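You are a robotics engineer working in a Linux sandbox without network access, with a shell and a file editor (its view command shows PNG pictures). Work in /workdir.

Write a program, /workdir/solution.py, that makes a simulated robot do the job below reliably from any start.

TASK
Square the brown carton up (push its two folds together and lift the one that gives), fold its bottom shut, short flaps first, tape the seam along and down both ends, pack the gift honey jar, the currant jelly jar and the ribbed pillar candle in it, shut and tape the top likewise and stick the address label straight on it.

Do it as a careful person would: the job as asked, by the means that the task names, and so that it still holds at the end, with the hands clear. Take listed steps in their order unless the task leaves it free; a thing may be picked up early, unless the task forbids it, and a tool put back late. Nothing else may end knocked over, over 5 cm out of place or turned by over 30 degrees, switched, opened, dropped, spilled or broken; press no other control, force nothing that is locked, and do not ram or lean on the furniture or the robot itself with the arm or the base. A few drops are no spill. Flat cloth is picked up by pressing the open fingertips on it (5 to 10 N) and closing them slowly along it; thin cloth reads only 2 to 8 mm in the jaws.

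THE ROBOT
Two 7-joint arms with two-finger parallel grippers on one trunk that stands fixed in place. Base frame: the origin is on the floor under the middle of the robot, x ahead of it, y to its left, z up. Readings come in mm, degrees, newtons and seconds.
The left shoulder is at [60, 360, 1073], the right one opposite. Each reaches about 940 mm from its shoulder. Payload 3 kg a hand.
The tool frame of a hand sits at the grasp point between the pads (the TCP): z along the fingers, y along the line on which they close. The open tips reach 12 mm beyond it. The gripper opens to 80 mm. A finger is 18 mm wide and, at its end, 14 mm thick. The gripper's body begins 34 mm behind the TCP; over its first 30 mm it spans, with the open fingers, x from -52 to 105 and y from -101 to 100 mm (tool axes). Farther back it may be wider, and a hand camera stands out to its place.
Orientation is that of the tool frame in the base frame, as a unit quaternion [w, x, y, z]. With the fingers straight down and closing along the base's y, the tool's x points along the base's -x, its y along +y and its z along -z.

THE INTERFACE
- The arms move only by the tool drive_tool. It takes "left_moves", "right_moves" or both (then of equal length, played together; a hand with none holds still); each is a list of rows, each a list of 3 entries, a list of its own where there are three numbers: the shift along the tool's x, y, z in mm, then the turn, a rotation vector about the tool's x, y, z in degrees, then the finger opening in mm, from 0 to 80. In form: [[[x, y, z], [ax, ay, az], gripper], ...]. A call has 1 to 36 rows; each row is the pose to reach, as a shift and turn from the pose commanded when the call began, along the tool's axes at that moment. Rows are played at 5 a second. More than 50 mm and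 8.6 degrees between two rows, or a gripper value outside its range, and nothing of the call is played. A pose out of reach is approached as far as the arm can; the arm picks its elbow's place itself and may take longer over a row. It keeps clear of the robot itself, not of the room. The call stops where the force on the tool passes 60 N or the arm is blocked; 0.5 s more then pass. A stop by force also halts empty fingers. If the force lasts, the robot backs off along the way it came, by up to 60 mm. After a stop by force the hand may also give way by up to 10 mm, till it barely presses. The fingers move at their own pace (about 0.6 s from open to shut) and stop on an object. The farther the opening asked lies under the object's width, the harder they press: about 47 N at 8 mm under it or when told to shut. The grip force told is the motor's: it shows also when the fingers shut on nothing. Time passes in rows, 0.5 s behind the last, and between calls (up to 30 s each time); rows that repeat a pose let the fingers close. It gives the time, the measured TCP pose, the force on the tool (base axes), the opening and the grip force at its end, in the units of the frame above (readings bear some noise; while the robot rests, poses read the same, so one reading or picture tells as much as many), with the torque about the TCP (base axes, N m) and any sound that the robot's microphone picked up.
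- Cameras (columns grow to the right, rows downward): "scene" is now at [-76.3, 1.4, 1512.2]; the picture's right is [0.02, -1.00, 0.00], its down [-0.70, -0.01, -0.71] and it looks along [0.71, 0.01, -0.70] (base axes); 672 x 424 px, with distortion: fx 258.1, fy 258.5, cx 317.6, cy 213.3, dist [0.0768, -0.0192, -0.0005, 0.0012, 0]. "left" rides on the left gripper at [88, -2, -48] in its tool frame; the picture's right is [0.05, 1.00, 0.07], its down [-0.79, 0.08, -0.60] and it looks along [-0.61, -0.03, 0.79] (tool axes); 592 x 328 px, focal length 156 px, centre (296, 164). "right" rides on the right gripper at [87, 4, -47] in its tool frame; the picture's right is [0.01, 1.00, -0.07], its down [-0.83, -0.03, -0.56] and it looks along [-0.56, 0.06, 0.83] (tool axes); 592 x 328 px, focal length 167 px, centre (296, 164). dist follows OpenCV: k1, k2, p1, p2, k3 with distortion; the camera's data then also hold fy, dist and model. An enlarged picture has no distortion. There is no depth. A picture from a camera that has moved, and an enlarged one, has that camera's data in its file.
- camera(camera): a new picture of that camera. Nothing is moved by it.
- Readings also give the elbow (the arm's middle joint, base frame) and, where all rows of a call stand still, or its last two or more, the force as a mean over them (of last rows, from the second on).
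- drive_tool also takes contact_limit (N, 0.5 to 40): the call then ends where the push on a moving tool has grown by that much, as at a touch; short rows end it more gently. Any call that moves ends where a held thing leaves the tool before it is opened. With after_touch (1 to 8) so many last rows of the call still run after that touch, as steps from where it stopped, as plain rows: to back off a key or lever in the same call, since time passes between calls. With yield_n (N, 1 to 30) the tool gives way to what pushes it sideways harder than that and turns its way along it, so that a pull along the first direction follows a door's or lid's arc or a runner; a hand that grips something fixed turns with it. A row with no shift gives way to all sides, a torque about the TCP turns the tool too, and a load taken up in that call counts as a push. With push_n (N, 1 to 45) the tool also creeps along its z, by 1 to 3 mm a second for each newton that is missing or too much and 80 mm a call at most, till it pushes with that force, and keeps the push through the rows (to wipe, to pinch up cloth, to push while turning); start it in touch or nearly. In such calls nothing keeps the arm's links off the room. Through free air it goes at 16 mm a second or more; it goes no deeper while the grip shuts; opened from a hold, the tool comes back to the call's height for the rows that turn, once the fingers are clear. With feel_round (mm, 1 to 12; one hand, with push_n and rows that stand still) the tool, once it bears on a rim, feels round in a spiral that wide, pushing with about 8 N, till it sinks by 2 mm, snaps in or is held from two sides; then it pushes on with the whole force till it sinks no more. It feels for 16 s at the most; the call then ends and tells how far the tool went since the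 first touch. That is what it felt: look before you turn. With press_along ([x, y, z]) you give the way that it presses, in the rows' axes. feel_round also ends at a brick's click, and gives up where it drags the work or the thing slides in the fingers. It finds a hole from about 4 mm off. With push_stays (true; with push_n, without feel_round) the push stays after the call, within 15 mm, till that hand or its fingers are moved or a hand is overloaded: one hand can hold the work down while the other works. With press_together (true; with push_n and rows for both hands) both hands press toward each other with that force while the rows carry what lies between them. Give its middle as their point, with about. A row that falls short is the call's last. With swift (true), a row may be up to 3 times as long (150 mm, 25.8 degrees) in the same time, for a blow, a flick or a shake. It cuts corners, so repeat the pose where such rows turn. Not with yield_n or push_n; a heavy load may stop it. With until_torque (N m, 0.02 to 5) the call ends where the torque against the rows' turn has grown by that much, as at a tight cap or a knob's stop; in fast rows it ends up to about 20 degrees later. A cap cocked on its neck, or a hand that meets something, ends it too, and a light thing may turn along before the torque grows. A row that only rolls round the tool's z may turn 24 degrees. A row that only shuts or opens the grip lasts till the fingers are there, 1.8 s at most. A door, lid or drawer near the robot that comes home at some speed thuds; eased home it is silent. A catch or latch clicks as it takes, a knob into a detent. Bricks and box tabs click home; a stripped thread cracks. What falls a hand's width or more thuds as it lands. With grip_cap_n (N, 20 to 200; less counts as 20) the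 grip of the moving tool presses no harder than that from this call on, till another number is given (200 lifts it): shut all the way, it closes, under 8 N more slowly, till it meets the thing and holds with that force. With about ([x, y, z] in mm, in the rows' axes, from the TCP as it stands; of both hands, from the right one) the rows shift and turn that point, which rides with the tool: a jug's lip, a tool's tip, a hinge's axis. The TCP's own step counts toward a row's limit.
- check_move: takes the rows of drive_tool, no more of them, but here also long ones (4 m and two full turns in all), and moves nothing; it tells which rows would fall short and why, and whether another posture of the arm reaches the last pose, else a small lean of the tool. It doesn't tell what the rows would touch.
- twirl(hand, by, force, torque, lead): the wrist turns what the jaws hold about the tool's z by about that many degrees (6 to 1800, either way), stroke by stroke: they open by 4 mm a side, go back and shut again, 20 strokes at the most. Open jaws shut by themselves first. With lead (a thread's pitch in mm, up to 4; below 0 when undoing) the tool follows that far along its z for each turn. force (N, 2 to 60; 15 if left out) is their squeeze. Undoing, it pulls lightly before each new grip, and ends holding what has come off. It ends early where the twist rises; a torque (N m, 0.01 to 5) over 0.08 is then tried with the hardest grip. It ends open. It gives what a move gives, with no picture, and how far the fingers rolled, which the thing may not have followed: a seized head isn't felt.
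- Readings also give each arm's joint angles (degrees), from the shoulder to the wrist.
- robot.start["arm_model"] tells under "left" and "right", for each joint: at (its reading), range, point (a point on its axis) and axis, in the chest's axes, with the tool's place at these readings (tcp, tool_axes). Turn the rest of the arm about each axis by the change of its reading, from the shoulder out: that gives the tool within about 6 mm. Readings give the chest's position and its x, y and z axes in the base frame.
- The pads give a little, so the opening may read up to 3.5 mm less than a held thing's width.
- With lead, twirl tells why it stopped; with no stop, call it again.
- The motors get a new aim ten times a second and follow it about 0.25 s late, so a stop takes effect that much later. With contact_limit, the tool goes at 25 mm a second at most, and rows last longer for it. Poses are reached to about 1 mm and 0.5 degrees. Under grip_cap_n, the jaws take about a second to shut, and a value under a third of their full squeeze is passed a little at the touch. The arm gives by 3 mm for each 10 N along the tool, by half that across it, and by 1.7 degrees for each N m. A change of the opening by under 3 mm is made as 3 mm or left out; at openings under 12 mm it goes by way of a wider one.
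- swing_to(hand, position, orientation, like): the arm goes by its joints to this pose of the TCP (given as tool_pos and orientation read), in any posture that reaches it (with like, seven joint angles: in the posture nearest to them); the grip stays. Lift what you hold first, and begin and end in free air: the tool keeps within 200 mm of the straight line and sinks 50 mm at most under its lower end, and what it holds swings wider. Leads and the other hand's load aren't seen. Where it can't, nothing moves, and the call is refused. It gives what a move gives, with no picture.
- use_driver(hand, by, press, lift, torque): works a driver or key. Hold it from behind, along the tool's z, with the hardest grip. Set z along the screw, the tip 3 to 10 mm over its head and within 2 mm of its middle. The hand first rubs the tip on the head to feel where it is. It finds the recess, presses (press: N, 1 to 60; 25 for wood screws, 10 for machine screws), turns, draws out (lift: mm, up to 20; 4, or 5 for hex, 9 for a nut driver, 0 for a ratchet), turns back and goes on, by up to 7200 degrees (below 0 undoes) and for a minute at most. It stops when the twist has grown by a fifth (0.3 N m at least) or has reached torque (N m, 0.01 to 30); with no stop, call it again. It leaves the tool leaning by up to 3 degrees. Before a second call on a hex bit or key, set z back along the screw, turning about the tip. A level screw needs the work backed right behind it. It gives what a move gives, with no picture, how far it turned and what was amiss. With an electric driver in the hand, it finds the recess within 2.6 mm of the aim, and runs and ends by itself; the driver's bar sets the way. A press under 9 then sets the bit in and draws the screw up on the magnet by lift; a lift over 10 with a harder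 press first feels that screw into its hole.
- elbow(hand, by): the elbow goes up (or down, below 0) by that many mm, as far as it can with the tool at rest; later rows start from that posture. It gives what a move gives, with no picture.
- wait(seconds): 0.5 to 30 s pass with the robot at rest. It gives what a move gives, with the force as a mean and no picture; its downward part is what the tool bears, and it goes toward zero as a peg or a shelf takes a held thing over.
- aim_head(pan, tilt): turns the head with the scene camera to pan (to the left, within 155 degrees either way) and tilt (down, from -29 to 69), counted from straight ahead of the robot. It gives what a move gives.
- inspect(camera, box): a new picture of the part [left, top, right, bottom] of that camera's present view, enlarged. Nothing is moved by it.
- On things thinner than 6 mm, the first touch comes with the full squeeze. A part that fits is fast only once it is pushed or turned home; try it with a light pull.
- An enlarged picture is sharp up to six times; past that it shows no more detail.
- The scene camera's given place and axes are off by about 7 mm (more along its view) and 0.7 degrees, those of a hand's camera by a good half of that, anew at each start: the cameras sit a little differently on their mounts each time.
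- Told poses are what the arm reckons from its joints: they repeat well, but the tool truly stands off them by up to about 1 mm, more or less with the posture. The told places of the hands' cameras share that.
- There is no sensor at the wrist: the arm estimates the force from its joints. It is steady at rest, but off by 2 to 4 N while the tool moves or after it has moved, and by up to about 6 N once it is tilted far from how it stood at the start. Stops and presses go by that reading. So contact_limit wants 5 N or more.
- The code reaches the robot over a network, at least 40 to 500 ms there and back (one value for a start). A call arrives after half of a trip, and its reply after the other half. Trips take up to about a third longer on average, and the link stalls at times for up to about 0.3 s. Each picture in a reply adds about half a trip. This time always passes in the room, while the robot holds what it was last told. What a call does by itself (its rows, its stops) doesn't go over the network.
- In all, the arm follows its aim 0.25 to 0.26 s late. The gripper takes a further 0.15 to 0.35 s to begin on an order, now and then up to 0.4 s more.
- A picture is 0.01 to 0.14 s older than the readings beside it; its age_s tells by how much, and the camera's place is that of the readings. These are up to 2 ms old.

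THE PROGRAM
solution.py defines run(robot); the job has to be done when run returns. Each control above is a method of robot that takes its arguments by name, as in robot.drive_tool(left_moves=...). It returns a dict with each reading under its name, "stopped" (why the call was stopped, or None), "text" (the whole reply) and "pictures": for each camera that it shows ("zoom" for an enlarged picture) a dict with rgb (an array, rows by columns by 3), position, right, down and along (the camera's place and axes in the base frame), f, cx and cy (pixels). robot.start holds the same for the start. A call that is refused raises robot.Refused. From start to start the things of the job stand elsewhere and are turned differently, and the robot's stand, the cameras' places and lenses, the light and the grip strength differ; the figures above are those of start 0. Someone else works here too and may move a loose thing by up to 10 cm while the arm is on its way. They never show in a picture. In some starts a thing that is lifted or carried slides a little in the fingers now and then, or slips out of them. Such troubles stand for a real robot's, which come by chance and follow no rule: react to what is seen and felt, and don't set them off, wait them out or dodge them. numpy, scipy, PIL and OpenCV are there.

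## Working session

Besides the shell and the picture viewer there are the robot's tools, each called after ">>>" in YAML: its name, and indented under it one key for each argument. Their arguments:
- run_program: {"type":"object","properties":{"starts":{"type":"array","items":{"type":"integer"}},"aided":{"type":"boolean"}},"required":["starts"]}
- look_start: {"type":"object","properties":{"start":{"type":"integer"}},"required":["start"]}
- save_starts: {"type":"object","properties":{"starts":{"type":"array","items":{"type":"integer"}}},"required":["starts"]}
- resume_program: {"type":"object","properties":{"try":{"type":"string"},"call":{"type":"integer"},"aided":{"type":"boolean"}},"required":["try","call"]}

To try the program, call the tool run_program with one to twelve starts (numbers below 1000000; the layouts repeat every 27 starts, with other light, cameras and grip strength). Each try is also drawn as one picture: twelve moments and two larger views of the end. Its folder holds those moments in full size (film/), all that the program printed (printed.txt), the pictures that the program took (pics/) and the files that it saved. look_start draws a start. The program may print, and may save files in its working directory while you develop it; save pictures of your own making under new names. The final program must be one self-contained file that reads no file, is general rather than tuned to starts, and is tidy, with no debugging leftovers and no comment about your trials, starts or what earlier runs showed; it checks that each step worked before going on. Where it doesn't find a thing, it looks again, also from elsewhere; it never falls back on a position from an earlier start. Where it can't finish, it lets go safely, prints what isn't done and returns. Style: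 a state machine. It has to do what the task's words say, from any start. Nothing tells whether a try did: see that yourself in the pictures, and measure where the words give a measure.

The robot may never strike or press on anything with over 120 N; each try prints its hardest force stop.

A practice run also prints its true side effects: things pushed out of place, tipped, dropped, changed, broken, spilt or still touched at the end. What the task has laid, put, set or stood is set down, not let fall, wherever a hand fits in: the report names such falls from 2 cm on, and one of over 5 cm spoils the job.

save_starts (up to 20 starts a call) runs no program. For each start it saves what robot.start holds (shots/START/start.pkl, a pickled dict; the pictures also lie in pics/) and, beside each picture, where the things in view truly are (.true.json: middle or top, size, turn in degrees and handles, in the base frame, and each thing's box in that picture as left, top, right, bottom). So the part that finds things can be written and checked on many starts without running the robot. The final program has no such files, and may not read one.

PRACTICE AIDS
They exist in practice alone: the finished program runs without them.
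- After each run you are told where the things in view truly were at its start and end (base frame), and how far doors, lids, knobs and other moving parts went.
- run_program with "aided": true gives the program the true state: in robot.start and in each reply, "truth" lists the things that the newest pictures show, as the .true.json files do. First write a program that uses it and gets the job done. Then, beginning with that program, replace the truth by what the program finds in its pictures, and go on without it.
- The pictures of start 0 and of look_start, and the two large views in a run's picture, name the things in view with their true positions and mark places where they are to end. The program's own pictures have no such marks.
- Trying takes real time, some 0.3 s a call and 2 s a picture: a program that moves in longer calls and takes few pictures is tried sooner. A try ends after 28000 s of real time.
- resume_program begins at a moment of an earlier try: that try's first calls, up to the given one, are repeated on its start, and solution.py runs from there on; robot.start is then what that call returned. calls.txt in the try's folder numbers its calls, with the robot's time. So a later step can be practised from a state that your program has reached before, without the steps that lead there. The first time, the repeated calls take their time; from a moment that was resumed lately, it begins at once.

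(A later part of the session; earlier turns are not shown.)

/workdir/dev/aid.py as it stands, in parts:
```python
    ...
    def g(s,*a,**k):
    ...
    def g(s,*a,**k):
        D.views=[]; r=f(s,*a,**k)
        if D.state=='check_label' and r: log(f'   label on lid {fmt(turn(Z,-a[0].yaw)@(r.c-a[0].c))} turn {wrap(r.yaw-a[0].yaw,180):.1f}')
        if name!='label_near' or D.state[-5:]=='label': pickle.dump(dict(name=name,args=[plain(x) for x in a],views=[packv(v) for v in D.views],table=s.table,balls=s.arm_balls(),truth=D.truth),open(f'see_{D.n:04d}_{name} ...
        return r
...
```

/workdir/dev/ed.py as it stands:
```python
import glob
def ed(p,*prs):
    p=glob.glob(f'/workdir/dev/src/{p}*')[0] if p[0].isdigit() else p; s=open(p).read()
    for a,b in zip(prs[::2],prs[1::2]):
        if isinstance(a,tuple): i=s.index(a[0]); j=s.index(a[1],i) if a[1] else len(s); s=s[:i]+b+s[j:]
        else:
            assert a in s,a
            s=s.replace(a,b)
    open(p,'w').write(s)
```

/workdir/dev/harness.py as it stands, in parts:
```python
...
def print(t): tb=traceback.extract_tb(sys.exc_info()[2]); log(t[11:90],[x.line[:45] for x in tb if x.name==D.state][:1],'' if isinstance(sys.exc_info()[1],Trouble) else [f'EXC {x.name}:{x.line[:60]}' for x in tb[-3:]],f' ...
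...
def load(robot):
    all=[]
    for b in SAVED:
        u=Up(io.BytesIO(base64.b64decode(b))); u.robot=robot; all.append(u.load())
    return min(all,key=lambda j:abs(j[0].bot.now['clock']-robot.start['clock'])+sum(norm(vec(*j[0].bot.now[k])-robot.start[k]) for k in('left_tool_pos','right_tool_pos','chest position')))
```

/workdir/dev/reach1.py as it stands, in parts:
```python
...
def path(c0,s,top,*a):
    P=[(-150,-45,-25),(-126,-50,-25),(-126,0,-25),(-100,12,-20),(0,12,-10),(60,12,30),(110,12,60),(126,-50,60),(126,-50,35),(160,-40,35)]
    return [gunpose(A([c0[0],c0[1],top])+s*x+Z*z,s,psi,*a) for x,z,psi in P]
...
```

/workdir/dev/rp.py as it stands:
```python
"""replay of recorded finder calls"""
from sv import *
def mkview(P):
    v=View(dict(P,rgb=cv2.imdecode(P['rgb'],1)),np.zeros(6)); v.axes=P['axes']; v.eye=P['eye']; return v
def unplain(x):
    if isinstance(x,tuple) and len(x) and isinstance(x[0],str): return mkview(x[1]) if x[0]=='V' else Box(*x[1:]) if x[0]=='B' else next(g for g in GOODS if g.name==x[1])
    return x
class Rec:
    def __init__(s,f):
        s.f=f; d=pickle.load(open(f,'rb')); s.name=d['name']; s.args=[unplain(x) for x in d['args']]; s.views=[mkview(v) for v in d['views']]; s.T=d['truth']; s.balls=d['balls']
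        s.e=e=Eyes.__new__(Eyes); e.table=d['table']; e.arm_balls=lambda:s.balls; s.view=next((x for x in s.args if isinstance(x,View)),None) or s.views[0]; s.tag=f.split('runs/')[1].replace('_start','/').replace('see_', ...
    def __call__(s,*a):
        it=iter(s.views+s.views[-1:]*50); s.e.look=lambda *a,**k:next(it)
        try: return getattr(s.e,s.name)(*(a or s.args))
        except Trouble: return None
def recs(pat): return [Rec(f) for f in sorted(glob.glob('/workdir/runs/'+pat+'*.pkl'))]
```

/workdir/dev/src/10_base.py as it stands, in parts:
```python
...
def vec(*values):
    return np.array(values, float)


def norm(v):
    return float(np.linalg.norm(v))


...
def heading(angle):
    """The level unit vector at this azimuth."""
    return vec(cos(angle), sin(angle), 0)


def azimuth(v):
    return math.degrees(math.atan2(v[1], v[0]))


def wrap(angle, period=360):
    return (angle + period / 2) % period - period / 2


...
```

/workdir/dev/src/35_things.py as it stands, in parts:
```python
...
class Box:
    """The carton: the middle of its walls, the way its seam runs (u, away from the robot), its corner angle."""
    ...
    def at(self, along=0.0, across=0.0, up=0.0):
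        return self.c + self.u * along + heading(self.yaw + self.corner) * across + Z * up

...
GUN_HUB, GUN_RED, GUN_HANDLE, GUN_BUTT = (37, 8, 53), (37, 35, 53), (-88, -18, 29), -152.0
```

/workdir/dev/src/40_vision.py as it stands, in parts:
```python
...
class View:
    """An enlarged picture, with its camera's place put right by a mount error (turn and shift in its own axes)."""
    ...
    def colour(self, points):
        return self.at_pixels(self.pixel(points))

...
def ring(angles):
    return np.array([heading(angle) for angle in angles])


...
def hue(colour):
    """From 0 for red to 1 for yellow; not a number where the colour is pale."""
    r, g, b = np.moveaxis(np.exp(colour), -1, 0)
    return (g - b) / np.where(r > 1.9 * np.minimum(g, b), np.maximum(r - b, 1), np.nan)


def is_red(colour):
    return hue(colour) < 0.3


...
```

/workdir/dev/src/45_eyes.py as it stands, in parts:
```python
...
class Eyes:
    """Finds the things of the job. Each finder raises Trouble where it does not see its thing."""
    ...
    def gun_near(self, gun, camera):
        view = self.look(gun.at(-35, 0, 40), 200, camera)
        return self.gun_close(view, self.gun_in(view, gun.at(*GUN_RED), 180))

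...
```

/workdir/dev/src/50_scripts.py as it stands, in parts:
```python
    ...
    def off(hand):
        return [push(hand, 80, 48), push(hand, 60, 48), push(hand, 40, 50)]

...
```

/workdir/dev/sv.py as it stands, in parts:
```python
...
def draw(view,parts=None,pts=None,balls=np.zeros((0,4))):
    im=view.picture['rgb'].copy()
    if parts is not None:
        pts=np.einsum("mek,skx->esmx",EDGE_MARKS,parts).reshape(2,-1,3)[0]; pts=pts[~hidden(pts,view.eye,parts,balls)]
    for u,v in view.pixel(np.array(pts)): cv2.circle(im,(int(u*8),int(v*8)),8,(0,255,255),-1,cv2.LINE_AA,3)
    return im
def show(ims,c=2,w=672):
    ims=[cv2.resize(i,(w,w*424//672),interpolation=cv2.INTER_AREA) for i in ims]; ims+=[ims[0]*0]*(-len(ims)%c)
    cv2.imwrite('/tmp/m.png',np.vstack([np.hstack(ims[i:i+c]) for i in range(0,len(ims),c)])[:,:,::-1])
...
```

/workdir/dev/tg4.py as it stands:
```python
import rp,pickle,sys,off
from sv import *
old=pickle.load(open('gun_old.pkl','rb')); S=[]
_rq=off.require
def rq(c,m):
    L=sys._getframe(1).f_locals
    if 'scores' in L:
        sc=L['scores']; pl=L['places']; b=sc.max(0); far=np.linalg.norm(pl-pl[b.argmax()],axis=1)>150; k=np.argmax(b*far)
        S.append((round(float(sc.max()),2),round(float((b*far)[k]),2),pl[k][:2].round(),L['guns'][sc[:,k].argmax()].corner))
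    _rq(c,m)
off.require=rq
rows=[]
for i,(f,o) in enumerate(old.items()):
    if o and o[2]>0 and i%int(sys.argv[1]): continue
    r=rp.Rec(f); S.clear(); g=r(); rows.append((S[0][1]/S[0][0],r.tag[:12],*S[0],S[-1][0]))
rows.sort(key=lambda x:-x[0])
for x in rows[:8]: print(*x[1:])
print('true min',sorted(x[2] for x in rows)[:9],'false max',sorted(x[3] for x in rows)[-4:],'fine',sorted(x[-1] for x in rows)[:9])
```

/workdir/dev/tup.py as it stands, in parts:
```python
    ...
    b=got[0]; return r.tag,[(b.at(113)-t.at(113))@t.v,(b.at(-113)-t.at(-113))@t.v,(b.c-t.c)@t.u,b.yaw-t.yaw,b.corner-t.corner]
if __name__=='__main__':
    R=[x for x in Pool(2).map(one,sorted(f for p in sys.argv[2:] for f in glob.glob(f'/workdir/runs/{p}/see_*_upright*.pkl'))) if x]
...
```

```bash
cd /workdir/dev; cat aid.py | head -70; cat > tgh.py <<'E'
import glob,json,re
from sv import *
out=[]
for d in sorted(glob.glob('/workdir/runs/110_start*')):
    for f in sorted(glob.glob(d+'/pics/*_zoom.json')):
        J=json.load(open(f)); p=J.get('position')
        if p and p[2]<1100 and p[1]<-380 and p[2]>900: out.append(f[:-5]+'.png'); print(f[14:],np.round(p))
E
python tgh.py | head -50; cat /workdir/runs/110_start198/pics/225_zoom.json | head -c 900
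```

```text
def true_upright(guess,flaps,bottom):
    T=D.truth; th=corner_truth()
    if 'brown carton inside' in T: c=T['brown carton inside']; p=vec(*c['top'])
    else: c=T['brown carton']; p=min((vec(*c['centre'])+k*81.5*heading(c['yaw']+90) for k in(1,-1)),key=lambda q:norm(q-guess.c))
    p=p+heading(c['yaw'])*163*cos(th)/2; p[2]=guess.c[2]
    names=[f'brown carton {w} {"bottom" if bottom else "top"} flap' for w in(('left','right','back','front') if bottom else('left','right','front','back'))]
    return Box(p,guess.yaw+wrap(c['yaw']-guess.yaw,180),th if bottom else 180-th),vec(*[T[n]['now'] if n in T else np.nan for n in names]),T['brown carton']['tilt']
def cmp(name,s,a,r):
    T=D.truth
    if name=='lying_carton':
        c=T['brown carton inside']; t=Box(Box(vec(*c['top']),c['yaw']).at(0,42,-83),c['yaw'],corner_truth())
        return f'{fmt(t.c[:2])},{t.yaw:.0f},{t.corner:.0f}'+(f' e {fmt(r.c-t.c)},{r.yaw-t.yaw:.0f},{r.corner-t.corner:.0f}' if r else ''),None
    if name=='upright_carton':
        a=(a[0],a[1][0]); t,f,tilt=true_upright(a[0],a[1],a[0].c[2]>s.table+100); bad=not r or norm(r[0].c-t.c)>7 or abs(r[0].yaw-t.yaw)>3 or np.nanmax(np.r_[0,abs(r[1]-f)])>12
        return f'{fmt(t.c[:2])},{t.yaw:.0f},{t.corner:.0f} [{fmt(f)}]'+(f' tilt {tilt}' if 3<abs(tilt)<177 else '')+(f' e {fmt((r[0].c-t.c)[:2])},{r[0].yaw-t.yaw:.0f},{r[0].corner-t.corner:.0f} [{fmt(np.where(np.isnan(f),r[1],r[1]-f))}]' if r else ''),bad and not 10<abs(tilt)<170 and (t,np.where(np.isnan(f),a[1],f))
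    if name[:4]=='good':
        a=(0,*a)
        t=next(t for k,t in T.items() if a[1].name in k); p=vec(*t['centre'][:2],a[2][2])
        return f'{a[1].name[:3]} '+(f'e {fmt((r-p)[:2])}' if r is not None else str(t['centre'])+str(t['tilt'])),None
    t=T['address label' if name=='label' else 'red tape gun']
    return f'e {fmt((r.c-t["centre"])[:2])},{wrap(r.yaw-t["yaw"],90):.0f}',None
_fit=fit_slabs
def fit_slabs(*a):
    r=_fit(*a); D.fit=r[1]; return r
_look=Eyes.look
def look(s,*a,**k):
    v=_look(s,*a,**k); D.views.append(v); return v
Eyes.look=look; D.views=[]; D.fit=0
def packv(v): return dict(v.picture,rgb=cv2.imencode('.png',v.picture['rgb'])[1],axes=v.axes,eye=v.eye)
def plain(x): return ('V',packv(x)) if isinstance(x,View) else ('B',x.c,x.yaw,x.corner) if isinstance(x,Box) else ('G',x.name) if isinstance(x,Good) else x
def watch(name):
    f=getattr(Eyes,name)
    def g(s,*a,**k):
        D.views=[]; r=err=sub=None; D.fit=0
        try: r=f(s,*a,**k)
        except Trouble as e: err=e
        try: txt,sub=cmp(name,s,a,r)
        except Exception as e: b=r[0] if isinstance(r,tuple) else r; txt=f'? {fmt(b.c[:2])},{b.yaw:.0f},{b.corner:.0f}' if isinstance(b,Box) else '?'; txt+=f' [{fmt(r[1])}]' if isinstance(r,tuple) else ''
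        small=' e ' in ' '+txt and name!='upright_carton' and max(abs(float(x)) for x in txt.split('e ')[-1].split(',')[:4])<(9 if name=='good_near' else 5) and not (name[0:2]=='ly' and r.corner>9)
        if not small and not (name=='gun' and r): log(f'   {name[:4]} {txt}'+(f' fit {D.fit:.2f}' if D.fit else '')+(' FAIL' if err else '')+(f' BAD@{D.n}' if sub else ''))
        pickle.dump(dict(name=name,args=[plain(x) for x in a],views=[packv(v) for v in D.views],table=s.table,balls=s.arm_balls(),truth=D.truth),open(f'see_{D.n:04d}_{name}_{a[0].name[:3] if name[:4]=="good" else ""}.pkl','wb'))
        if err: raise err
        return r
    setattr(Eyes,name,g)
for _n in('lying_carton','upright_carton','label','gun','good','good_near'): watch(_n)
_cal=Eyes.calibrate
def calibrate(s,cam,si):
    r=_cal(s,cam,si); log('   cal',cam,r,len(si),fmt(s.mounts[cam],1)); return r
Eyes.calibrate=calibrate
def watch2(name):
    f=getattr(Eyes,name)
    def g(s,*a,**k):
        D.views=[]; r=f(s,*a,**k)
        if D.state=='check_label' and r: log(f'   label on lid {fmt(turn(Z,-a[0].yaw)@(r.c-a[0].c))} turn {wrap(r.yaw-a[0].yaw,180):.1f}')
        if name!='label_near' or D.state[-5:]=='label': pickle.dump(dict(name=name,args=[plain(x) for x in a],views=[packv(v) for v in D.views],table=s.table,balls=s.arm_balls(),truth=D.truth),open(f'see_{D.n:04d}_{name}_.pkl','wb'))
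        return r
    setattr(Eyes,name,g)
for _n in('is_shut','seam_is_taped','end_is_taped','label_near'): watch2(_n)
_fg=Eyes.dropped_good
def dropped_good(s,good,*a):
    r=None
    try: r=_fg(s,good,*a); return r
    finally: log('   dropped',r and (fmt(r[0]),'up' if r[1][2] else round(azimuth(r[1]))),[(fmt(x['centre']),x['tilt']) for k,x in D.truth.items() if good.name in k])
Eyes.dropped_good=dropped_good
110_start165/pics/288_zoom.json [ 645. -612.  966.]
110_start165/pics/607_zoom.json [ 645. -610.  967.]
110_start178/pics/300_zoom.json [ 569. -704.  973.]
110_start178/pics/609_zoom.json [ 580. -703.  974.]
110_start191/pics/259_zoom.json [ 619. -683.  973.]
110_start191/pics/516_zoom.json [ 622. -683.  974.]
110_start192/pics/270_zoom.json [ 647. -614.  966.]
110_start192/pics/531_zoom.json [ 650. -615.  966.]
110_start196/pics/263_zoom.json [ 626. -683.  975.]
110_start196/pics/273_zoom.json [ 626. -682.  975.]
110_start196/pics/282_zoom.json [ 625. -682.  976.]
110_start197/pics/261_zoom.json [ 592. -602.  972.]
110_start197/pics/582_zoom.json [ 593. -603.  971.]
110_start198/pics/206_zoom.json [ 660. -479.  954.]
110_start198/pics/216_zoom.json [ 661. -479.  956.]
110_start198/pics/225_zoom.json [ 660. -480.  954.]
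110_start199/pics/238_zoom.json [ 651. -478.  964.]
110_start199/pics/574_zoom.json [ 653. -477.  964.]
110_start200/pics/266_zoom.json [ 718. -570.  959.]
110_start200/pics/548_zoom.json [ 718. -568.  959.]
110_start201/pics/206_zoom.json [ 695. -563.  970.]
110_start201/pics/493_zoom.json [ 699. -570.  970.]
110_start203/pics/230_zoom.json [ 638. -730.  958.]
110_start203/pics/558_zoom.json [ 638. -730.  958.]
110_start204/pics/208_zoom.json [ 601. -618.  962.]
110_start204/pics/218_zoom.json [ 600. -619.  962.]
110_start204/pics/228_zoom.json [ 601. -618.  962.]
{"position": [659.7, -479.7, 954.5], "right": [-0.1523, 0.9883, -0.0083], "down": [0.8352, 0.1332, 0.5336], "along": [0.5284, 0.0743, -0.8458], "f": 165.9, "cx": 291.9, "cy": 166.2, "age_s": 0.04}
```

```bash
cd /workdir/dev; R=/workdir/runs; python mont.py -c 3 -w 500 $R/110_start198/pics/206_zoom.png $R/110_start196/pics/263_zoom.png $R/110_start204/pics/208_zoom.png $R/110_start165/pics/288_zoom.png $R/110_start178/pics/300_zoom.png $R/110_start191/pics/259_zoom.png; sed -n 1,72p src/40_vision.py; cat sv.py
```

```text
/workdir/runs/110_start203 (1500, 554) ['206_zoom.png', '263_zoom.png', '208_zoom.png', '288_zoom.png', '300_zoom.png', '259_zoom.png']


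# ---------------------------------------------------------------- pictures

class View:
    """An enlarged picture, with its camera's place put right by a mount error (turn and shift in its own axes)."""

    def __init__(self, picture, mount):
        told = np.column_stack([picture["right"], picture["down"], picture["along"]])
        self.picture, self.size = picture, vec(*picture["rgb"].shape[1::-1])
        self.axes = told @ Rotation.from_rotvec(mount[:3], degrees=True).as_matrix()
        self.eye = vec(*picture["position"]) + told @ mount[3:]
        self.focal, self.centre = picture["f"], vec(picture["cx"] - 0.5, picture["cy"] - 0.5)

    @cached_property
    def logs(self):
        """Logarithms of the colours: their differences do not depend on the light."""
        return np.log(cv2.GaussianBlur(np.float32(self.picture["rgb"]), (0, 0), 0.7) + 10)

    @cached_property
    def edges(self):
        """For each of twelve directions of a line, how near each pixel lies to an edge that runs that way."""
        def slope(angle):
            return np.linalg.norm(right * cos(angle) + down * sin(angle), axis=2, keepdims=True)

        down, right = np.gradient(cv2.GaussianBlur(self.logs, (0, 0), 0.8), axis=(0, 1))
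        edges = [contrast(np.maximum(slope(angle + 90) - 3 * slope(angle), 0), 0, 0.03) for angle in range(0, 180, 15)]
        return ndimage.gaussian_filter(ndimage.maximum_filter(ndimage.uniform_filter(edges, (1, 3, 3)), (1, 5, 5)),
                                       (0, 1.5, 1.5))

    def pixel(self, points):
        seen = (points - self.eye) @ self.axes
        return seen[..., :2] / np.maximum(seen[..., 2:], 1) * self.focal + self.centre

    def shows(self, points):
        pixels = self.pixel(points)
        return ((pixels > 1) & (pixels < self.size - 2)).all(-1)

    def at_pixels(self, pixels):
        where, planes = [pixels[..., 1], pixels[..., 0]], np.moveaxis(self.logs, -1, 0)
        return np.stack([ndimage.map_coordinates(plane, where, order=1, mode="nearest") for plane in planes], -1)

    def colour(self, points):
        return self.at_pixels(self.pixel(points))

    def onto(self, points, height):
        """Moves points along their lines of sight to this height."""
        sight = points - self.eye
        return self.eye + sight * (height - self.eye[2]) / sight[..., 2:]


def grid(middle, half, step):
    """Level points around a middle, as an array of rows (x) by columns (y)."""
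    x, y = (np.arange(-h, h + step / 2, step) for h in np.broadcast_to(half, 2))
    return middle + x[:, None, None] * X + y[None, :, None] * Y


def ring(angles):
    return np.array([heading(angle) for angle in angles])


def contrast(a, b, faint=0.08):
    """How clearly two colours differ, from 0 to 1."""
    step = np.linalg.norm(a - b, axis=-1) ** 2
    return step / (step + faint ** 2)


def hue(colour):
    """From 0 for red to 1 for yellow; not a number where the colour is pale."""
    r, g, b = np.moveaxis(np.exp(colour), -1, 0)
    return (g - b) / np.where(r > 1.9 * np.minimum(g, b), np.maximum(r - b, 1), np.nan)

"""offline eyes on survey.pkl"""
from off import *
import off,os
class SBot:
    def __init__(s,f):
        s.S=S=pickle.load(open(f,'rb')); n=int(f.split('start')[-1].split('/')[0]); s.n=n; s.T=S['truth']
        s.now={'pictures':{k:S['scene'] for k in('scene','left','right')}}; s.arms=bot.arms; s.mode=None
    def joints(s,h): return vec(-15,-34,0,117,0,97,-15)
    def pose(s,h):
        e=s.S['hands'][(*HANDS,'t').index(h)]; s.last=e[4]; return Pose(e[1],e[2],e[3])
    def call(s,name,camera,box):
        if s.mode=='hand': return {'pictures':{'zoom':s.last}}
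        P=s.S['scene']; k=672/(box[2]-box[0]); Q=dict(P,f=P['f']*k,cx=(P['cx']-box[0])*k,cy=(P['cy']-box[1])*k); out=np.zeros((424,672,3),np.uint8)
        for t in [P]+s.S['tiles']:
            r=Q['f']/t['f']; M=np.array([[r,0,Q['cx']-.5-r*(t['cx']-.5)],[0,r,Q['cy']-.5-r*(t['cy']-.5)]]); im=cv2.GaussianBlur(t['rgb'],(0,0),.45/r) if r<.8 else t['rgb']
            cv2.warpAffine(im,M,(672,424),out,borderMode=cv2.BORDER_TRANSPARENT)
        Q['rgb']=out; s.pic=Q; return {'pictures':{'zoom':Q}}
def eyes_of(f):
    b=SBot(f); e=Eyes(b); b.mode='hand'; b.agree=e.calibrate('scene',sum((e.sight_fingers('scene',h) for h in(*HANDS,'t')),[])); b.mode=None; e.table=b.S['hands'][2][1][2]-12-13.2; return b,e
FILES=sorted(glob.glob('/workdir/runs/*/survey.pkl'),key=lambda f:int(f.split('start')[-1].split('/')[0])%27)
def draw(view,parts=None,pts=None,balls=np.zeros((0,4))):
    im=view.picture['rgb'].copy()
    if parts is not None:
        pts=np.einsum("mek,skx->esmx",EDGE_MARKS,parts).reshape(2,-1,3)[0]; pts=pts[~hidden(pts,view.eye,parts,balls)]
    for u,v in view.pixel(np.array(pts)): cv2.circle(im,(int(u*8),int(v*8)),8,(0,255,255),-1,cv2.LINE_AA,3)
    return im
def show(ims,c=2,w=672):
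    ims=[cv2.resize(i,(w,w*424//672),interpolation=cv2.INTER_AREA) for i in ims]; ims+=[ims[0]*0]*(-len(ims)%c)
    cv2.imwrite('/tmp/m.png',np.vstack([np.hstack(ims[i:i+c]) for i in range(0,len(ims),c)])[:,:,::-1])
np.set_printoptions(precision=1)
```

View /tmp/m.png

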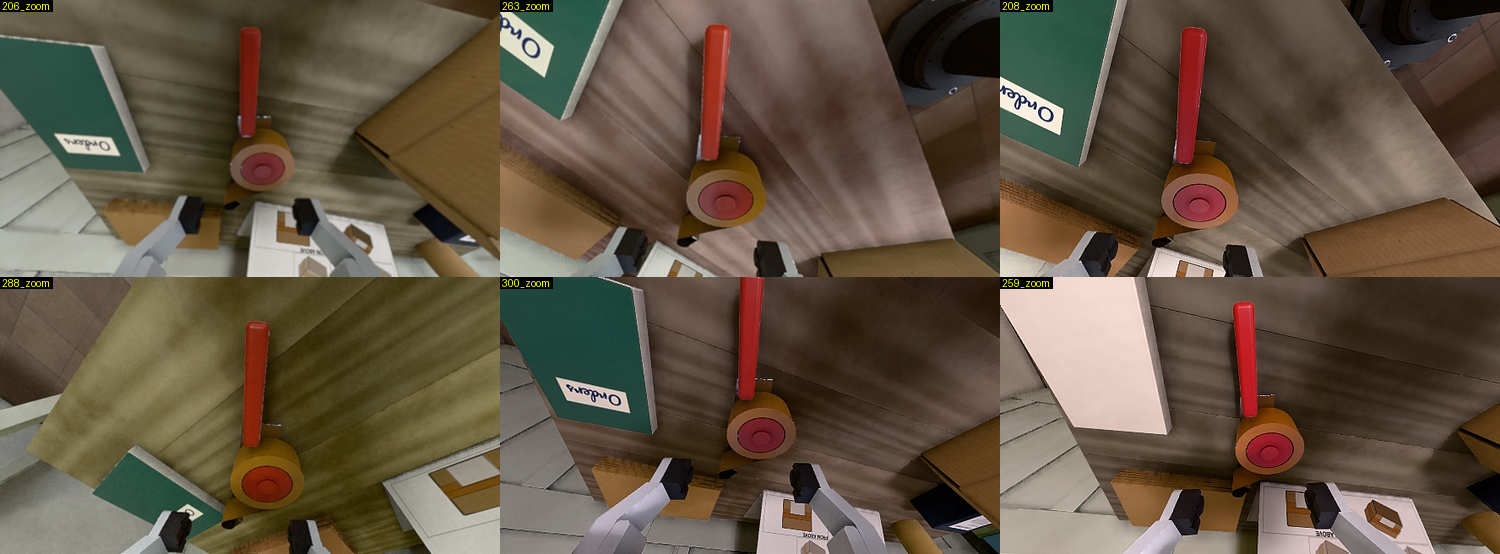

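```bash
cd /workdir/dev; cat > tgh.py <<'E'
"""hand camera pictures of the gun"""
import glob,json,re,os,off
from sv import *
def handpics():
    if os.path.exists('gun_hand.pkl'): return pickle.load(open('gun_hand.pkl','rb'))
    out=[]
    for d in sorted(glob.glob('/workdir/runs/09[04]_start*')+glob.glob('/workdir/runs/1[01][0489]_start*')):
        for f in sorted(glob.glob(d+'/pics/*_zoom.json')):
            J=json.load(open(f)); p=J.get('position')
            if p and 930<p[2]<1000 and p[1]<-380 and int(os.path.basename(f)[:3])>100: out.append((f[:-5]+'.png',J)); break
    pickle.dump(out,open('gun_hand.pkl','wb')); return out
def hview(f,J): return View(dict(J,rgb=cv2.imread(f)[:,:,::-1]),np.zeros(6))
if __name__=='__main__':
  H=handpics(); print(len(H))
  for f,J in H:
    v=hview(f,J); yaw=azimuth(J['along']); 
    # hub by geometry
    grasp=v.eye+heading(yaw)*87-Z*47-Z*150; c=grasp-Z*28+heading(yaw)*42+heading(yaw+90)*18; g=Box(c,yaw)
    def col(p):
        r,gg,b=np.exp(np.median(v.colour(p),0)); return f'{r/min(gg,b):.2f}/{(gg-b)/max(r-b,1):.2f}'
    hub=g.at(*GUN_HUB)
    print(f[14:27],col(hub+ring(range(0,360,20))*15),col(hub+ring(range(0,360,20))*44),'tab',col(g.at(-60,80)+ring(range(0,360,20))*30),end=' | ' if H.index((f,J))%2==0 else '\n')
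E
python tgh.py
```

```text
68
090_start54/p 4.80/0.09 3.78/0.58 tab 1.51/0.63 | 090_start55/p 3.59/-0.01 3.31/0.26 tab 1.92/0.67
090_start56/p 2.98/0.03 2.36/0.45 tab 1.95/0.63 | 090_start59/p 3.06/-0.09 2.38/0.42 tab 1.93/0.43
090_start60/p 3.23/-0.03 2.37/0.46 tab 1.41/0.19 | 090_start61/p 2.98/-0.00 3.28/0.57 tab 2.04/0.77
090_start63/p 2.67/-0.07 2.19/0.42 tab 1.31/0.40 | 090_start66/p 6.57/0.12 5.20/0.55 tab 1.52/0.56
090_start67/p 2.46/-0.07 2.23/0.18 tab 1.71/0.55 | 090_start71/p 2.99/-0.11 2.45/0.44 tab 1.19/0.33
090_start73/p 2.89/-0.17 2.64/0.48 tab 1.91/0.48 | 094_start83/p 3.33/0.06 3.30/0.29 tab 2.15/0.44
094_start85/p 3.68/0.07 3.32/0.32 tab 1.73/0.33 | 094_start89/p 3.07/-0.11 2.60/0.46 tab 2.86/0.62
094_start91/p 4.86/0.09 3.50/0.58 tab 1.74/0.39 | 094_start92/p 3.01/-0.12 2.70/0.16 tab 1.85/0.71
094_start93/p 6.83/0.09 6.04/0.52 tab 1.61/0.58 | 094_start95/p 2.52/-0.04 2.45/0.17 tab 1.86/0.44
094_start96/p 2.59/0.04 2.64/0.14 tab 1.83/0.72 | 094_start97/p 2.54/-0.04 2.34/0.05 tab 2.39/0.62
094_start98/p 3.02/-0.13 2.45/0.41 tab 1.36/0.73 | 094_start99/p 3.65/-0.06 3.37/0.50 tab 1.45/0.42
104_start108/ 5.13/0.06 4.28/0.50 tab 2.95/0.63 | 104_start109/ 4.67/0.11 3.14/0.58 tab 1.82/0.34
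104_start113/ 2.65/-0.08 2.07/0.46 tab 1.34/0.19 | 104_start114/ 3.73/-0.21 2.29/0.23 tab 1.65/0.34
104_start115/ 4.06/0.04 2.75/0.46 tab 1.72/0.27 | 104_start117/ 2.01/0.01 2.34/0.11 tab 1.41/0.78
104_start121/ 3.00/0.01 2.39/0.48 tab 1.49/0.53 | 104_start125/ 2.89/-0.10 1.85/0.31 tab 1.48/0.65
104_start126/ 4.32/0.14 2.89/0.52 tab 1.67/0.56 | 104_start127/ 3.38/-0.12 2.54/0.36 tab 2.06/0.42
104_start139/ 3.93/0.07 3.03/0.52 tab 2.08/0.43 | 108_start126/ 4.21/0.14 3.09/0.56 tab 1.73/0.58
108_start137/ 2.78/-0.03 2.48/0.34 tab 1.55/0.36 | 108_start165/ 7.26/0.22 5.53/0.59 tab 2.02/0.82
108_start170/ 2.93/-0.09 2.24/0.41 tab 2.01/0.50 | 108_start171/ 2.22/-0.15 1.54/0.41 tab 1.55/0.72
108_start172/ 3.66/-0.21 2.75/0.15 tab 1.59/0.08 | 108_start173/ 2.76/0.03 2.66/0.45 tab 2.07/0.60
108_start176/ 3.28/0.03 2.77/0.34 tab 2.44/0.76 | 108_start177/ 5.15/0.13 3.77/0.57 tab 2.37/0.59
108_start178/ 2.95/-0.12 2.20/0.32 tab 2.03/0.48 | 108_start180/ 4.05/0.03 2.76/0.48 tab 1.56/0.36
109_start137/ 2.77/-0.02 2.51/0.29 tab 1.59/0.36 | 109_start165/ 7.17/0.23 6.57/0.64 tab 2.43/0.81
109_start174/ 5.68/0.10 4.84/0.54 tab 1.77/0.60 | 109_start180/ 3.95/0.04 3.07/0.52 tab 1.57/0.36
109_start189/ 4.94/0.04 4.58/0.48 tab 2.48/0.60 | 109_start190/ 4.45/0.07 3.67/0.35 tab 2.53/0.74
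109_start193/ 3.65/0.06 3.20/0.46 tab 1.76/0.43 | 109_start194/ 3.55/0.09 2.55/0.51 tab 1.45/0.74
109_start195/ 3.20/-0.08 2.16/0.46 tab 1.65/0.41 | 109_start196/ 2.04/0.04 2.67/0.22 tab 1.54/0.32
109_start202/ 2.89/0.04 2.39/0.27 tab 1.47/0.49 | 109_start206/ 3.04/0.07 3.01/0.28 tab 1.30/0.66
110_start165/ 7.09/0.22 6.45/0.63 tab 2.57/0.81 | 110_start178/ 2.92/-0.12 2.02/0.34 tab 2.01/0.47
110_start191/ 4.29/-0.12 2.94/0.36 tab 1.72/0.51 | 110_start192/ 4.04/-0.01 3.48/0.53 tab 1.63/0.42
110_start196/ 2.10/0.03 2.68/0.23 tab 1.52/0.33 | 110_start197/ 2.88/0.09 2.71/0.14 tab 2.67/0.67
110_start198/ 2.35/-0.02 1.68/0.44 tab 1.36/0.72 | 110_start199/ 3.48/-0.04 2.73/0.24 tab 1.76/0.47
110_start200/ 3.58/-0.17 2.35/0.40 tab 1.66/0.57 | 110_start201/ 5.15/0.06 5.10/0.56 tab 1.64/0.32
110_start203/ 3.93/0.17 3.65/0.46 tab 2.89/0.75 | 110_start204/ 2.50/-0.14 1.96/0.31 tab 1.50/0.52
```

```bash
cd /workdir/dev; cat > tg5.py <<'E'
import sys,off
from tgh import *
S=[]; _rq=off.require
def rq(c,m):
    L=sys._getframe(1).f_locals
    if 'scores' in L: S.append(round(float(L['scores'].max()),2)); return
    _rq(c,m)
off.require=rq
e=Eyes.__new__(Eyes); rows=[]
for f,J in handpics():
    v=hview(f,J); yaw=azimuth(J['along']); grasp=v.eye+heading(yaw)*87-Z*47-Z*150; c=grasp-Z*28+heading(yaw)*42+heading(yaw+90)*18; g=Box(c,yaw)
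    e.table=c[2]; e.look=lambda *a,**k:v; S.clear(); r=e.gun_near(g,'right')
    rows.append((S[1],S[0],f[14:27],round(norm(r.c-g.c)),round(wrap(r.yaw-yaw)),r.corner))
rows.sort(); print(*rows[:9],sep='\n'); print(max(r[3] for r in rows))
E
python tg5.py
cat > e1.py <<'E'
from ed import ed
ed('40','def hue(colour):','def hue(colour, vivid=1.9):','r > 1.9 * np','r > vivid * np','return hue(colour) > 0.3','return hue(colour, 1.35) > 0.27')
E
python e1.py; python tg5.py & python tg4.py 10; wait
```

```text
(0.25, 0.25, '108_start171/', 38, -152, -90)
(0.26, 0.23, '104_start117/', 23, 8, 90)
(0.29, 0.26, '110_start198/', 7, -1, 90)
(0.41, 0.37, '110_start196/', 14, 5, 90)
(0.49, 0.46, '104_start125/', 13, -5, 90)
(0.49, 0.48, '110_start204/', 11, 1, 90)
(0.54, 0.48, '109_start196/', 14, 9, 90)
(0.61, 0.56, '109_start180/', 4, 4, 90)
(0.62, 0.53, '090_start73/p', 12, 3, 90)
38
(0.68, 0.62, '110_start196/', 14, 5, 90)
(0.7, 0.67, '109_start180/', 5, 4, 90)
(0.72, 0.6, '109_start193/', 12, -1, 90)
(0.72, 0.69, '108_start172/', 13, -3, 90)
(0.76, 0.69, '108_start180/', 5, 4, 90)
(0.83, 0.68, '110_start192/', 6, 1, 90)
(0.87, 0.76, '110_start204/', 12, 0, 90)
(0.88, 0.83, '104_start115/', 6, 1, 90)
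(0.9, 0.85, '110_start197/', 16, 6, 90)
23
109/206/0589 0.6 0.55 [ 505. -595.] -90 0.98
087/11/0057_ 0.39 0.32 [ 495. -620.] 90 0.97
109/193/0060 0.67 0.5 [ 540. -745.] -90 0.98
094/85/0113_ 0.77 0.57 [ 545. -750.] -90 0.99
086/4/0070_g 0.77 0.54 [ 665. -535.] -90 0.82
086/4/0097_g 0.77 0.54 [ 665. -535.] -90 0.82
086/4/0124_g 0.75 0.52 [ 665. -535.] -90 0.82
086/4/0033_g 0.77 0.51 [ 665. -535.] -90 0.82
true min [0.15, 0.15, 0.16, 0.39, 0.51, 0.56, 0.58, 0.58, 0.58] false max [0.54, 0.54, 0.55, 0.57] fine [0.15, 0.15, 0.16, 0.82, 0.82, 0.82, 0.82, 0.82, 0.82]
```

```bash
cd /workdir/dev; cp bak/src_110/40_vision.py src/; cat > e1.py <<'E'
from ed import ed
ed('40','''def is_yellow(colour):''','''def is_not_red(colour):
    return ~is_red(colour)


def is_yellow(colour):''',
('def gun_marks(corner):','def match_gun'),'''def gun_marks(corner):
    """Points of the tape gun that show from above, in groups of one colour. Overturned, its plate hides a part."""
    def handle(front, heights):
        return is_red, np.array(list(product(np.linspace(GUN_BUTT + 6, front, 4), (-25, -11), heights)))

    if corner > 0:
        spokes = ring(range(0, 360, 20))
        return [(is_red, GUN_HUB + 32 * spokes), (is_not_red, GUN_HUB + 43 * spokes), handle(-35, (16, 42))]
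    spokes, plate = ring(range(50, 131, 10)), np.array(list(product((-28, 5, 30, 55), (20, -24), [57])))
    return [(is_red, GUN_HUB + 32 * spokes), (is_orange, GUN_HUB + 43 * spokes), handle(-85, (8, 32)), (is_pale, plate)]


''',
'''    masks = {test: ndimage.gaussian_filter(np.float32(test(view.logs)), blur) for test in (is_red, is_orange, is_pale)}
''','''    masks = {test: ndimage.gaussian_filter(np.float32(test(view.logs)), blur)
             for test in (is_red, is_not_red, is_orange, is_pale)}
''')
E
python e1.py; python tg5.py & python tg4.py 10; wait; cat tg3.py; python tg3.py 8
```

```text
(0.68, 0.62, '110_start196/', 14, 5, 90)
(0.7, 0.67, '109_start180/', 4, 4, 90)
(0.72, 0.6, '109_start193/', 12, -1, 90)
(0.76, 0.69, '108_start180/', 5, 4, 90)
(0.83, 0.68, '110_start192/', 6, 1, 90)
(0.88, 0.83, '104_start115/', 6, 1, 90)
(0.9, 0.85, '110_start197/', 16, 6, 90)
(0.9, 0.86, '108_start172/', 11, -1, 90)
(0.92, 0.78, '104_start127/', 8, 6, 90)
23
109/206/0589 0.6 0.52 [ 515. -575.] 90 0.98
087/11/0057_ 0.37 0.3 [ 495. -620.] 90 0.97
109/193/0060 0.67 0.47 [ 530. -665.] 90 0.98
109/189/0516 0.76 0.48 [ 525. -685.] 90 0.99
094/91/0455_ 0.77 0.48 [ 505. -580.] 90 0.98
094/85/0113_ 0.77 0.47 [ 530. -665.] 90 0.99
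104/139/0557 0.78 0.47 [ 535. -670.] 90 0.98
089/37/0077_ 0.84 0.5 [ 505. -580.] 90 0.99
true min [0.23, 0.24, 0.24, 0.37, 0.51, 0.56, 0.58, 0.58, 0.58] false max [0.49, 0.5, 0.5, 0.52] fine [0.23, 0.24, 0.24, 0.73, 0.76, 0.76, 0.77, 0.81, 0.82]
import rp,pickle,glob,time,sys,sv
from sv import *
old=pickle.load(open('gun_old.pkl','rb')); S=[]
import off; _rq=off.require
def rq(c,m):
    f=sys._getframe(1)
    if 'scores' in f.f_locals:
        sc=f.f_locals['scores']; pl=f.f_locals['places']; b=sc.max(0); far=np.linalg.norm(pl-pl[b.argmax()],axis=1)>150
        S.append((sc.max(),b[far].max() if far.any() else 0))
    _rq(c,m)
off.require=rq
rows=[];E=[];t0=time.time();n=0
for i,(f,o) in enumerate(old.items()):
    r=rp.Rec(f); t=r.T.get('red tape gun')
    if o and o[2]>0 and not t and i%int(sys.argv[1]): continue
    S.clear(); g=r(); n+=1
    if not(o and g) or g.corner<0 or o[2]<0: print(r.tag[:12],o and (o[0][:2].round(),round(o[1]),o[2]),g and (g.c[:2].round(),round(g.yaw),g.corner),np.round(S,2).tolist()); continue
    rows.append([*(turn(Z,-g.yaw)@(g.c-o[0]))[:2],wrap(g.yaw-o[1]),*S[0],S[1][0]])
    if t: E.append([*(turn(Z,-g.yaw)@(g.c-t['centre']))[:2],wrap(g.yaw-t['yaw']),*(turn(Z,-g.yaw)@(o[0]-t['centre']))[:2],wrap(o[1]-t['yaw'])])
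np.set_printoptions(precision=2)
for A in(np.array(rows),np.array(E)): print(len(A),A.mean(0),A.std(0),A.min(0),A.max(0),sep='\n')
print((time.time()-t0)/n)
084/4/0287_g (array([ 759., -595.]), 28, -90) (array([ 768., -592.]), 31, -90) [[0.8, 0.23], [0.86, 0.0]]
084/4/0289_g (array([ 761., -590.]), 30, -90) (array([ 762., -591.]), 32, -90) [[0.87, 0.17], [0.96, 0.0]]
084/4/0293_g (array([ 759., -594.]), 29, -90) (array([ 768., -592.]), 31, -90) [[0.79, 0.23], [0.87, 0.0]]
084/4/0295_g (array([ 761., -590.]), 29, -90) (array([ 762., -589.]), 32, -90) [[0.87, 0.17], [0.94, 0.0]]
084/4/0299_g (array([ 759., -595.]), 28, -90) (array([ 766., -593.]), 31, -90) [[0.82, 0.23], [0.88, 0.0]]
084/4/0301_g (array([ 761., -590.]), 29, -90) (array([ 763., -589.]), 32, -90) [[0.85, 0.16], [0.93, 0.0]]
086/13/0287_ None None [[0.24, 0.0]]
086/13/0294_ None None [[0.24, 0.0]]
086/13/0301_ None None [[0.23, 0.0]]
086/4/0033_g None (array([ 880., -583.]), -9, 90) [[0.7, 0.33], [0.76, 0.0]]
086/4/0070_g None (array([ 878., -582.]), -12, 90) [[0.74, 0.36], [0.77, 0.0]]
086/4/0097_g None (array([ 880., -583.]), -9, 90) [[0.72, 0.31], [0.76, 0.0]]
086/4/0124_g None (array([ 881., -583.]), -10, 90) [[0.68, 0.35], [0.73, 0.0]]
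087/12/0259_ None (array([ 865., -517.]), -95, -90) [[0.88, 0.46], [0.93, 0.0]]
087/12/0261_ (array([ 859., -524.]), 268, -90) (array([ 866., -522.]), -96, -90) [[0.87, 0.2], [0.96, 0.0]]
087/12/0265_ None (array([ 865., -518.]), -94, -90) [[0.88, 0.46], [0.93, 0.0]]
087/12/0267_ (array([ 859., -524.]), 268, -90) (array([ 865., -523.]), -96, -90) [[0.89, 0.2], [0.96, 0.0]]
088/2/0045_g (array([ 758., -603.]), 58, -90) (array([ 766., -608.]), 54, -90) [[0.76, 0.24], [0.89, 0.0]]
088/4/0045_g (array([ 841., -525.]), 38, -90) (array([ 849., -524.]), 40, -90) [[0.69, 0.24], [0.91, 0.0]]
088/4/0057_g (array([ 837., -521.]), 37, -90) (array([ 847., -520.]), 39, -90) [[0.68, 0.23], [0.9, 0.0]]
088/8/0046_g (array([ 734., -557.]), 39, -90) (array([ 739., -557.]), 42, -90) [[0.66, 0.24], [0.9, 0.0]]
108/178/0282 None (array([ 809., -534.]), 172, -90) [[0.8, 0.07], [0.81, 0.0]]
108/178/0285 None (array([ 809., -542.]), 172, -90) [[0.88, 0.07], [0.9, 0.0]]
108/178/0289 None (array([ 808., -536.]), 171, -90) [[0.79, 0.07], [0.82, 0.0]]
108/178/0292 None (array([ 809., -540.]), 172, -90) [[0.83, 0.08], [0.88, 0.0]]
108/178/0296 None (array([ 810., -537.]), 172, -90) [[0.76, 0.07], [0.82, 0.0]]
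108/178/0299 None (array([ 809., -543.]), 172, -90) [[0.8, 0.11], [0.89, 0.0]]
109/196/0492 None (array([ 652., -584.]), 130, -90) [[0.74, 0.05], [0.86, 0.0]]
109/196/0495 None (array([ 652., -579.]), 130, -90) [[0.85, 0.08], [0.98, 0.0]]
109/196/0499 None (array([ 652., -585.]), 130, -90) [[0.74, 0.05], [0.88, 0.0]]
109/196/0502 None (array([ 652., -579.]), 130, -90) [[0.85, 0.08], [0.98, 0.0]]
109/196/0506 None (array([ 652., -585.]), 130, -90) [[0.74, 0.05], [0.88, 0.0]]
109/196/0509 None (array([ 652., -579.]), 130, -90) [[0.85, 0.08], [0.98, 0.0]]
137
[ 0.24 -0.72  1.17  0.86  0.37  0.99]
[0.37 0.97 1.46 0.11 0.1  0.  ]
[-0.79 -3.   -1.07  0.5   0.13  0.97]
[1.34 0.91 4.64 0.97 0.51 0.99]
47
[ 0.73 -0.3   0.06  0.49  0.15 -0.7 ]
[0.71 1.08 0.28 0.69 1.43 1.21]
[-0.74 -2.42 -0.5  -0.99 -1.45 -3.08]
[2.   2.23 0.5  2.08 3.15 1.18]
0.4301943666794721
```

```bash
cd /workdir/dev; cat > t.py <<'E'
import rp
from sv import *
ims=[]
for p,q in (('109_start206/see_0589_gun',(515,-575)),('087_start11/see_0057_gun',(495,-620)),('109_start193/see_0060_gun',(530,-665)),('089_start37/see_0077_gun',(505,-580))):
    r=rp.recs(p)[0]; ims.append(draw(r.view,pts=[vec(*q,r.e.table+53)]))
show(ims)
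E
python t.py
```

```text
(no output)
```

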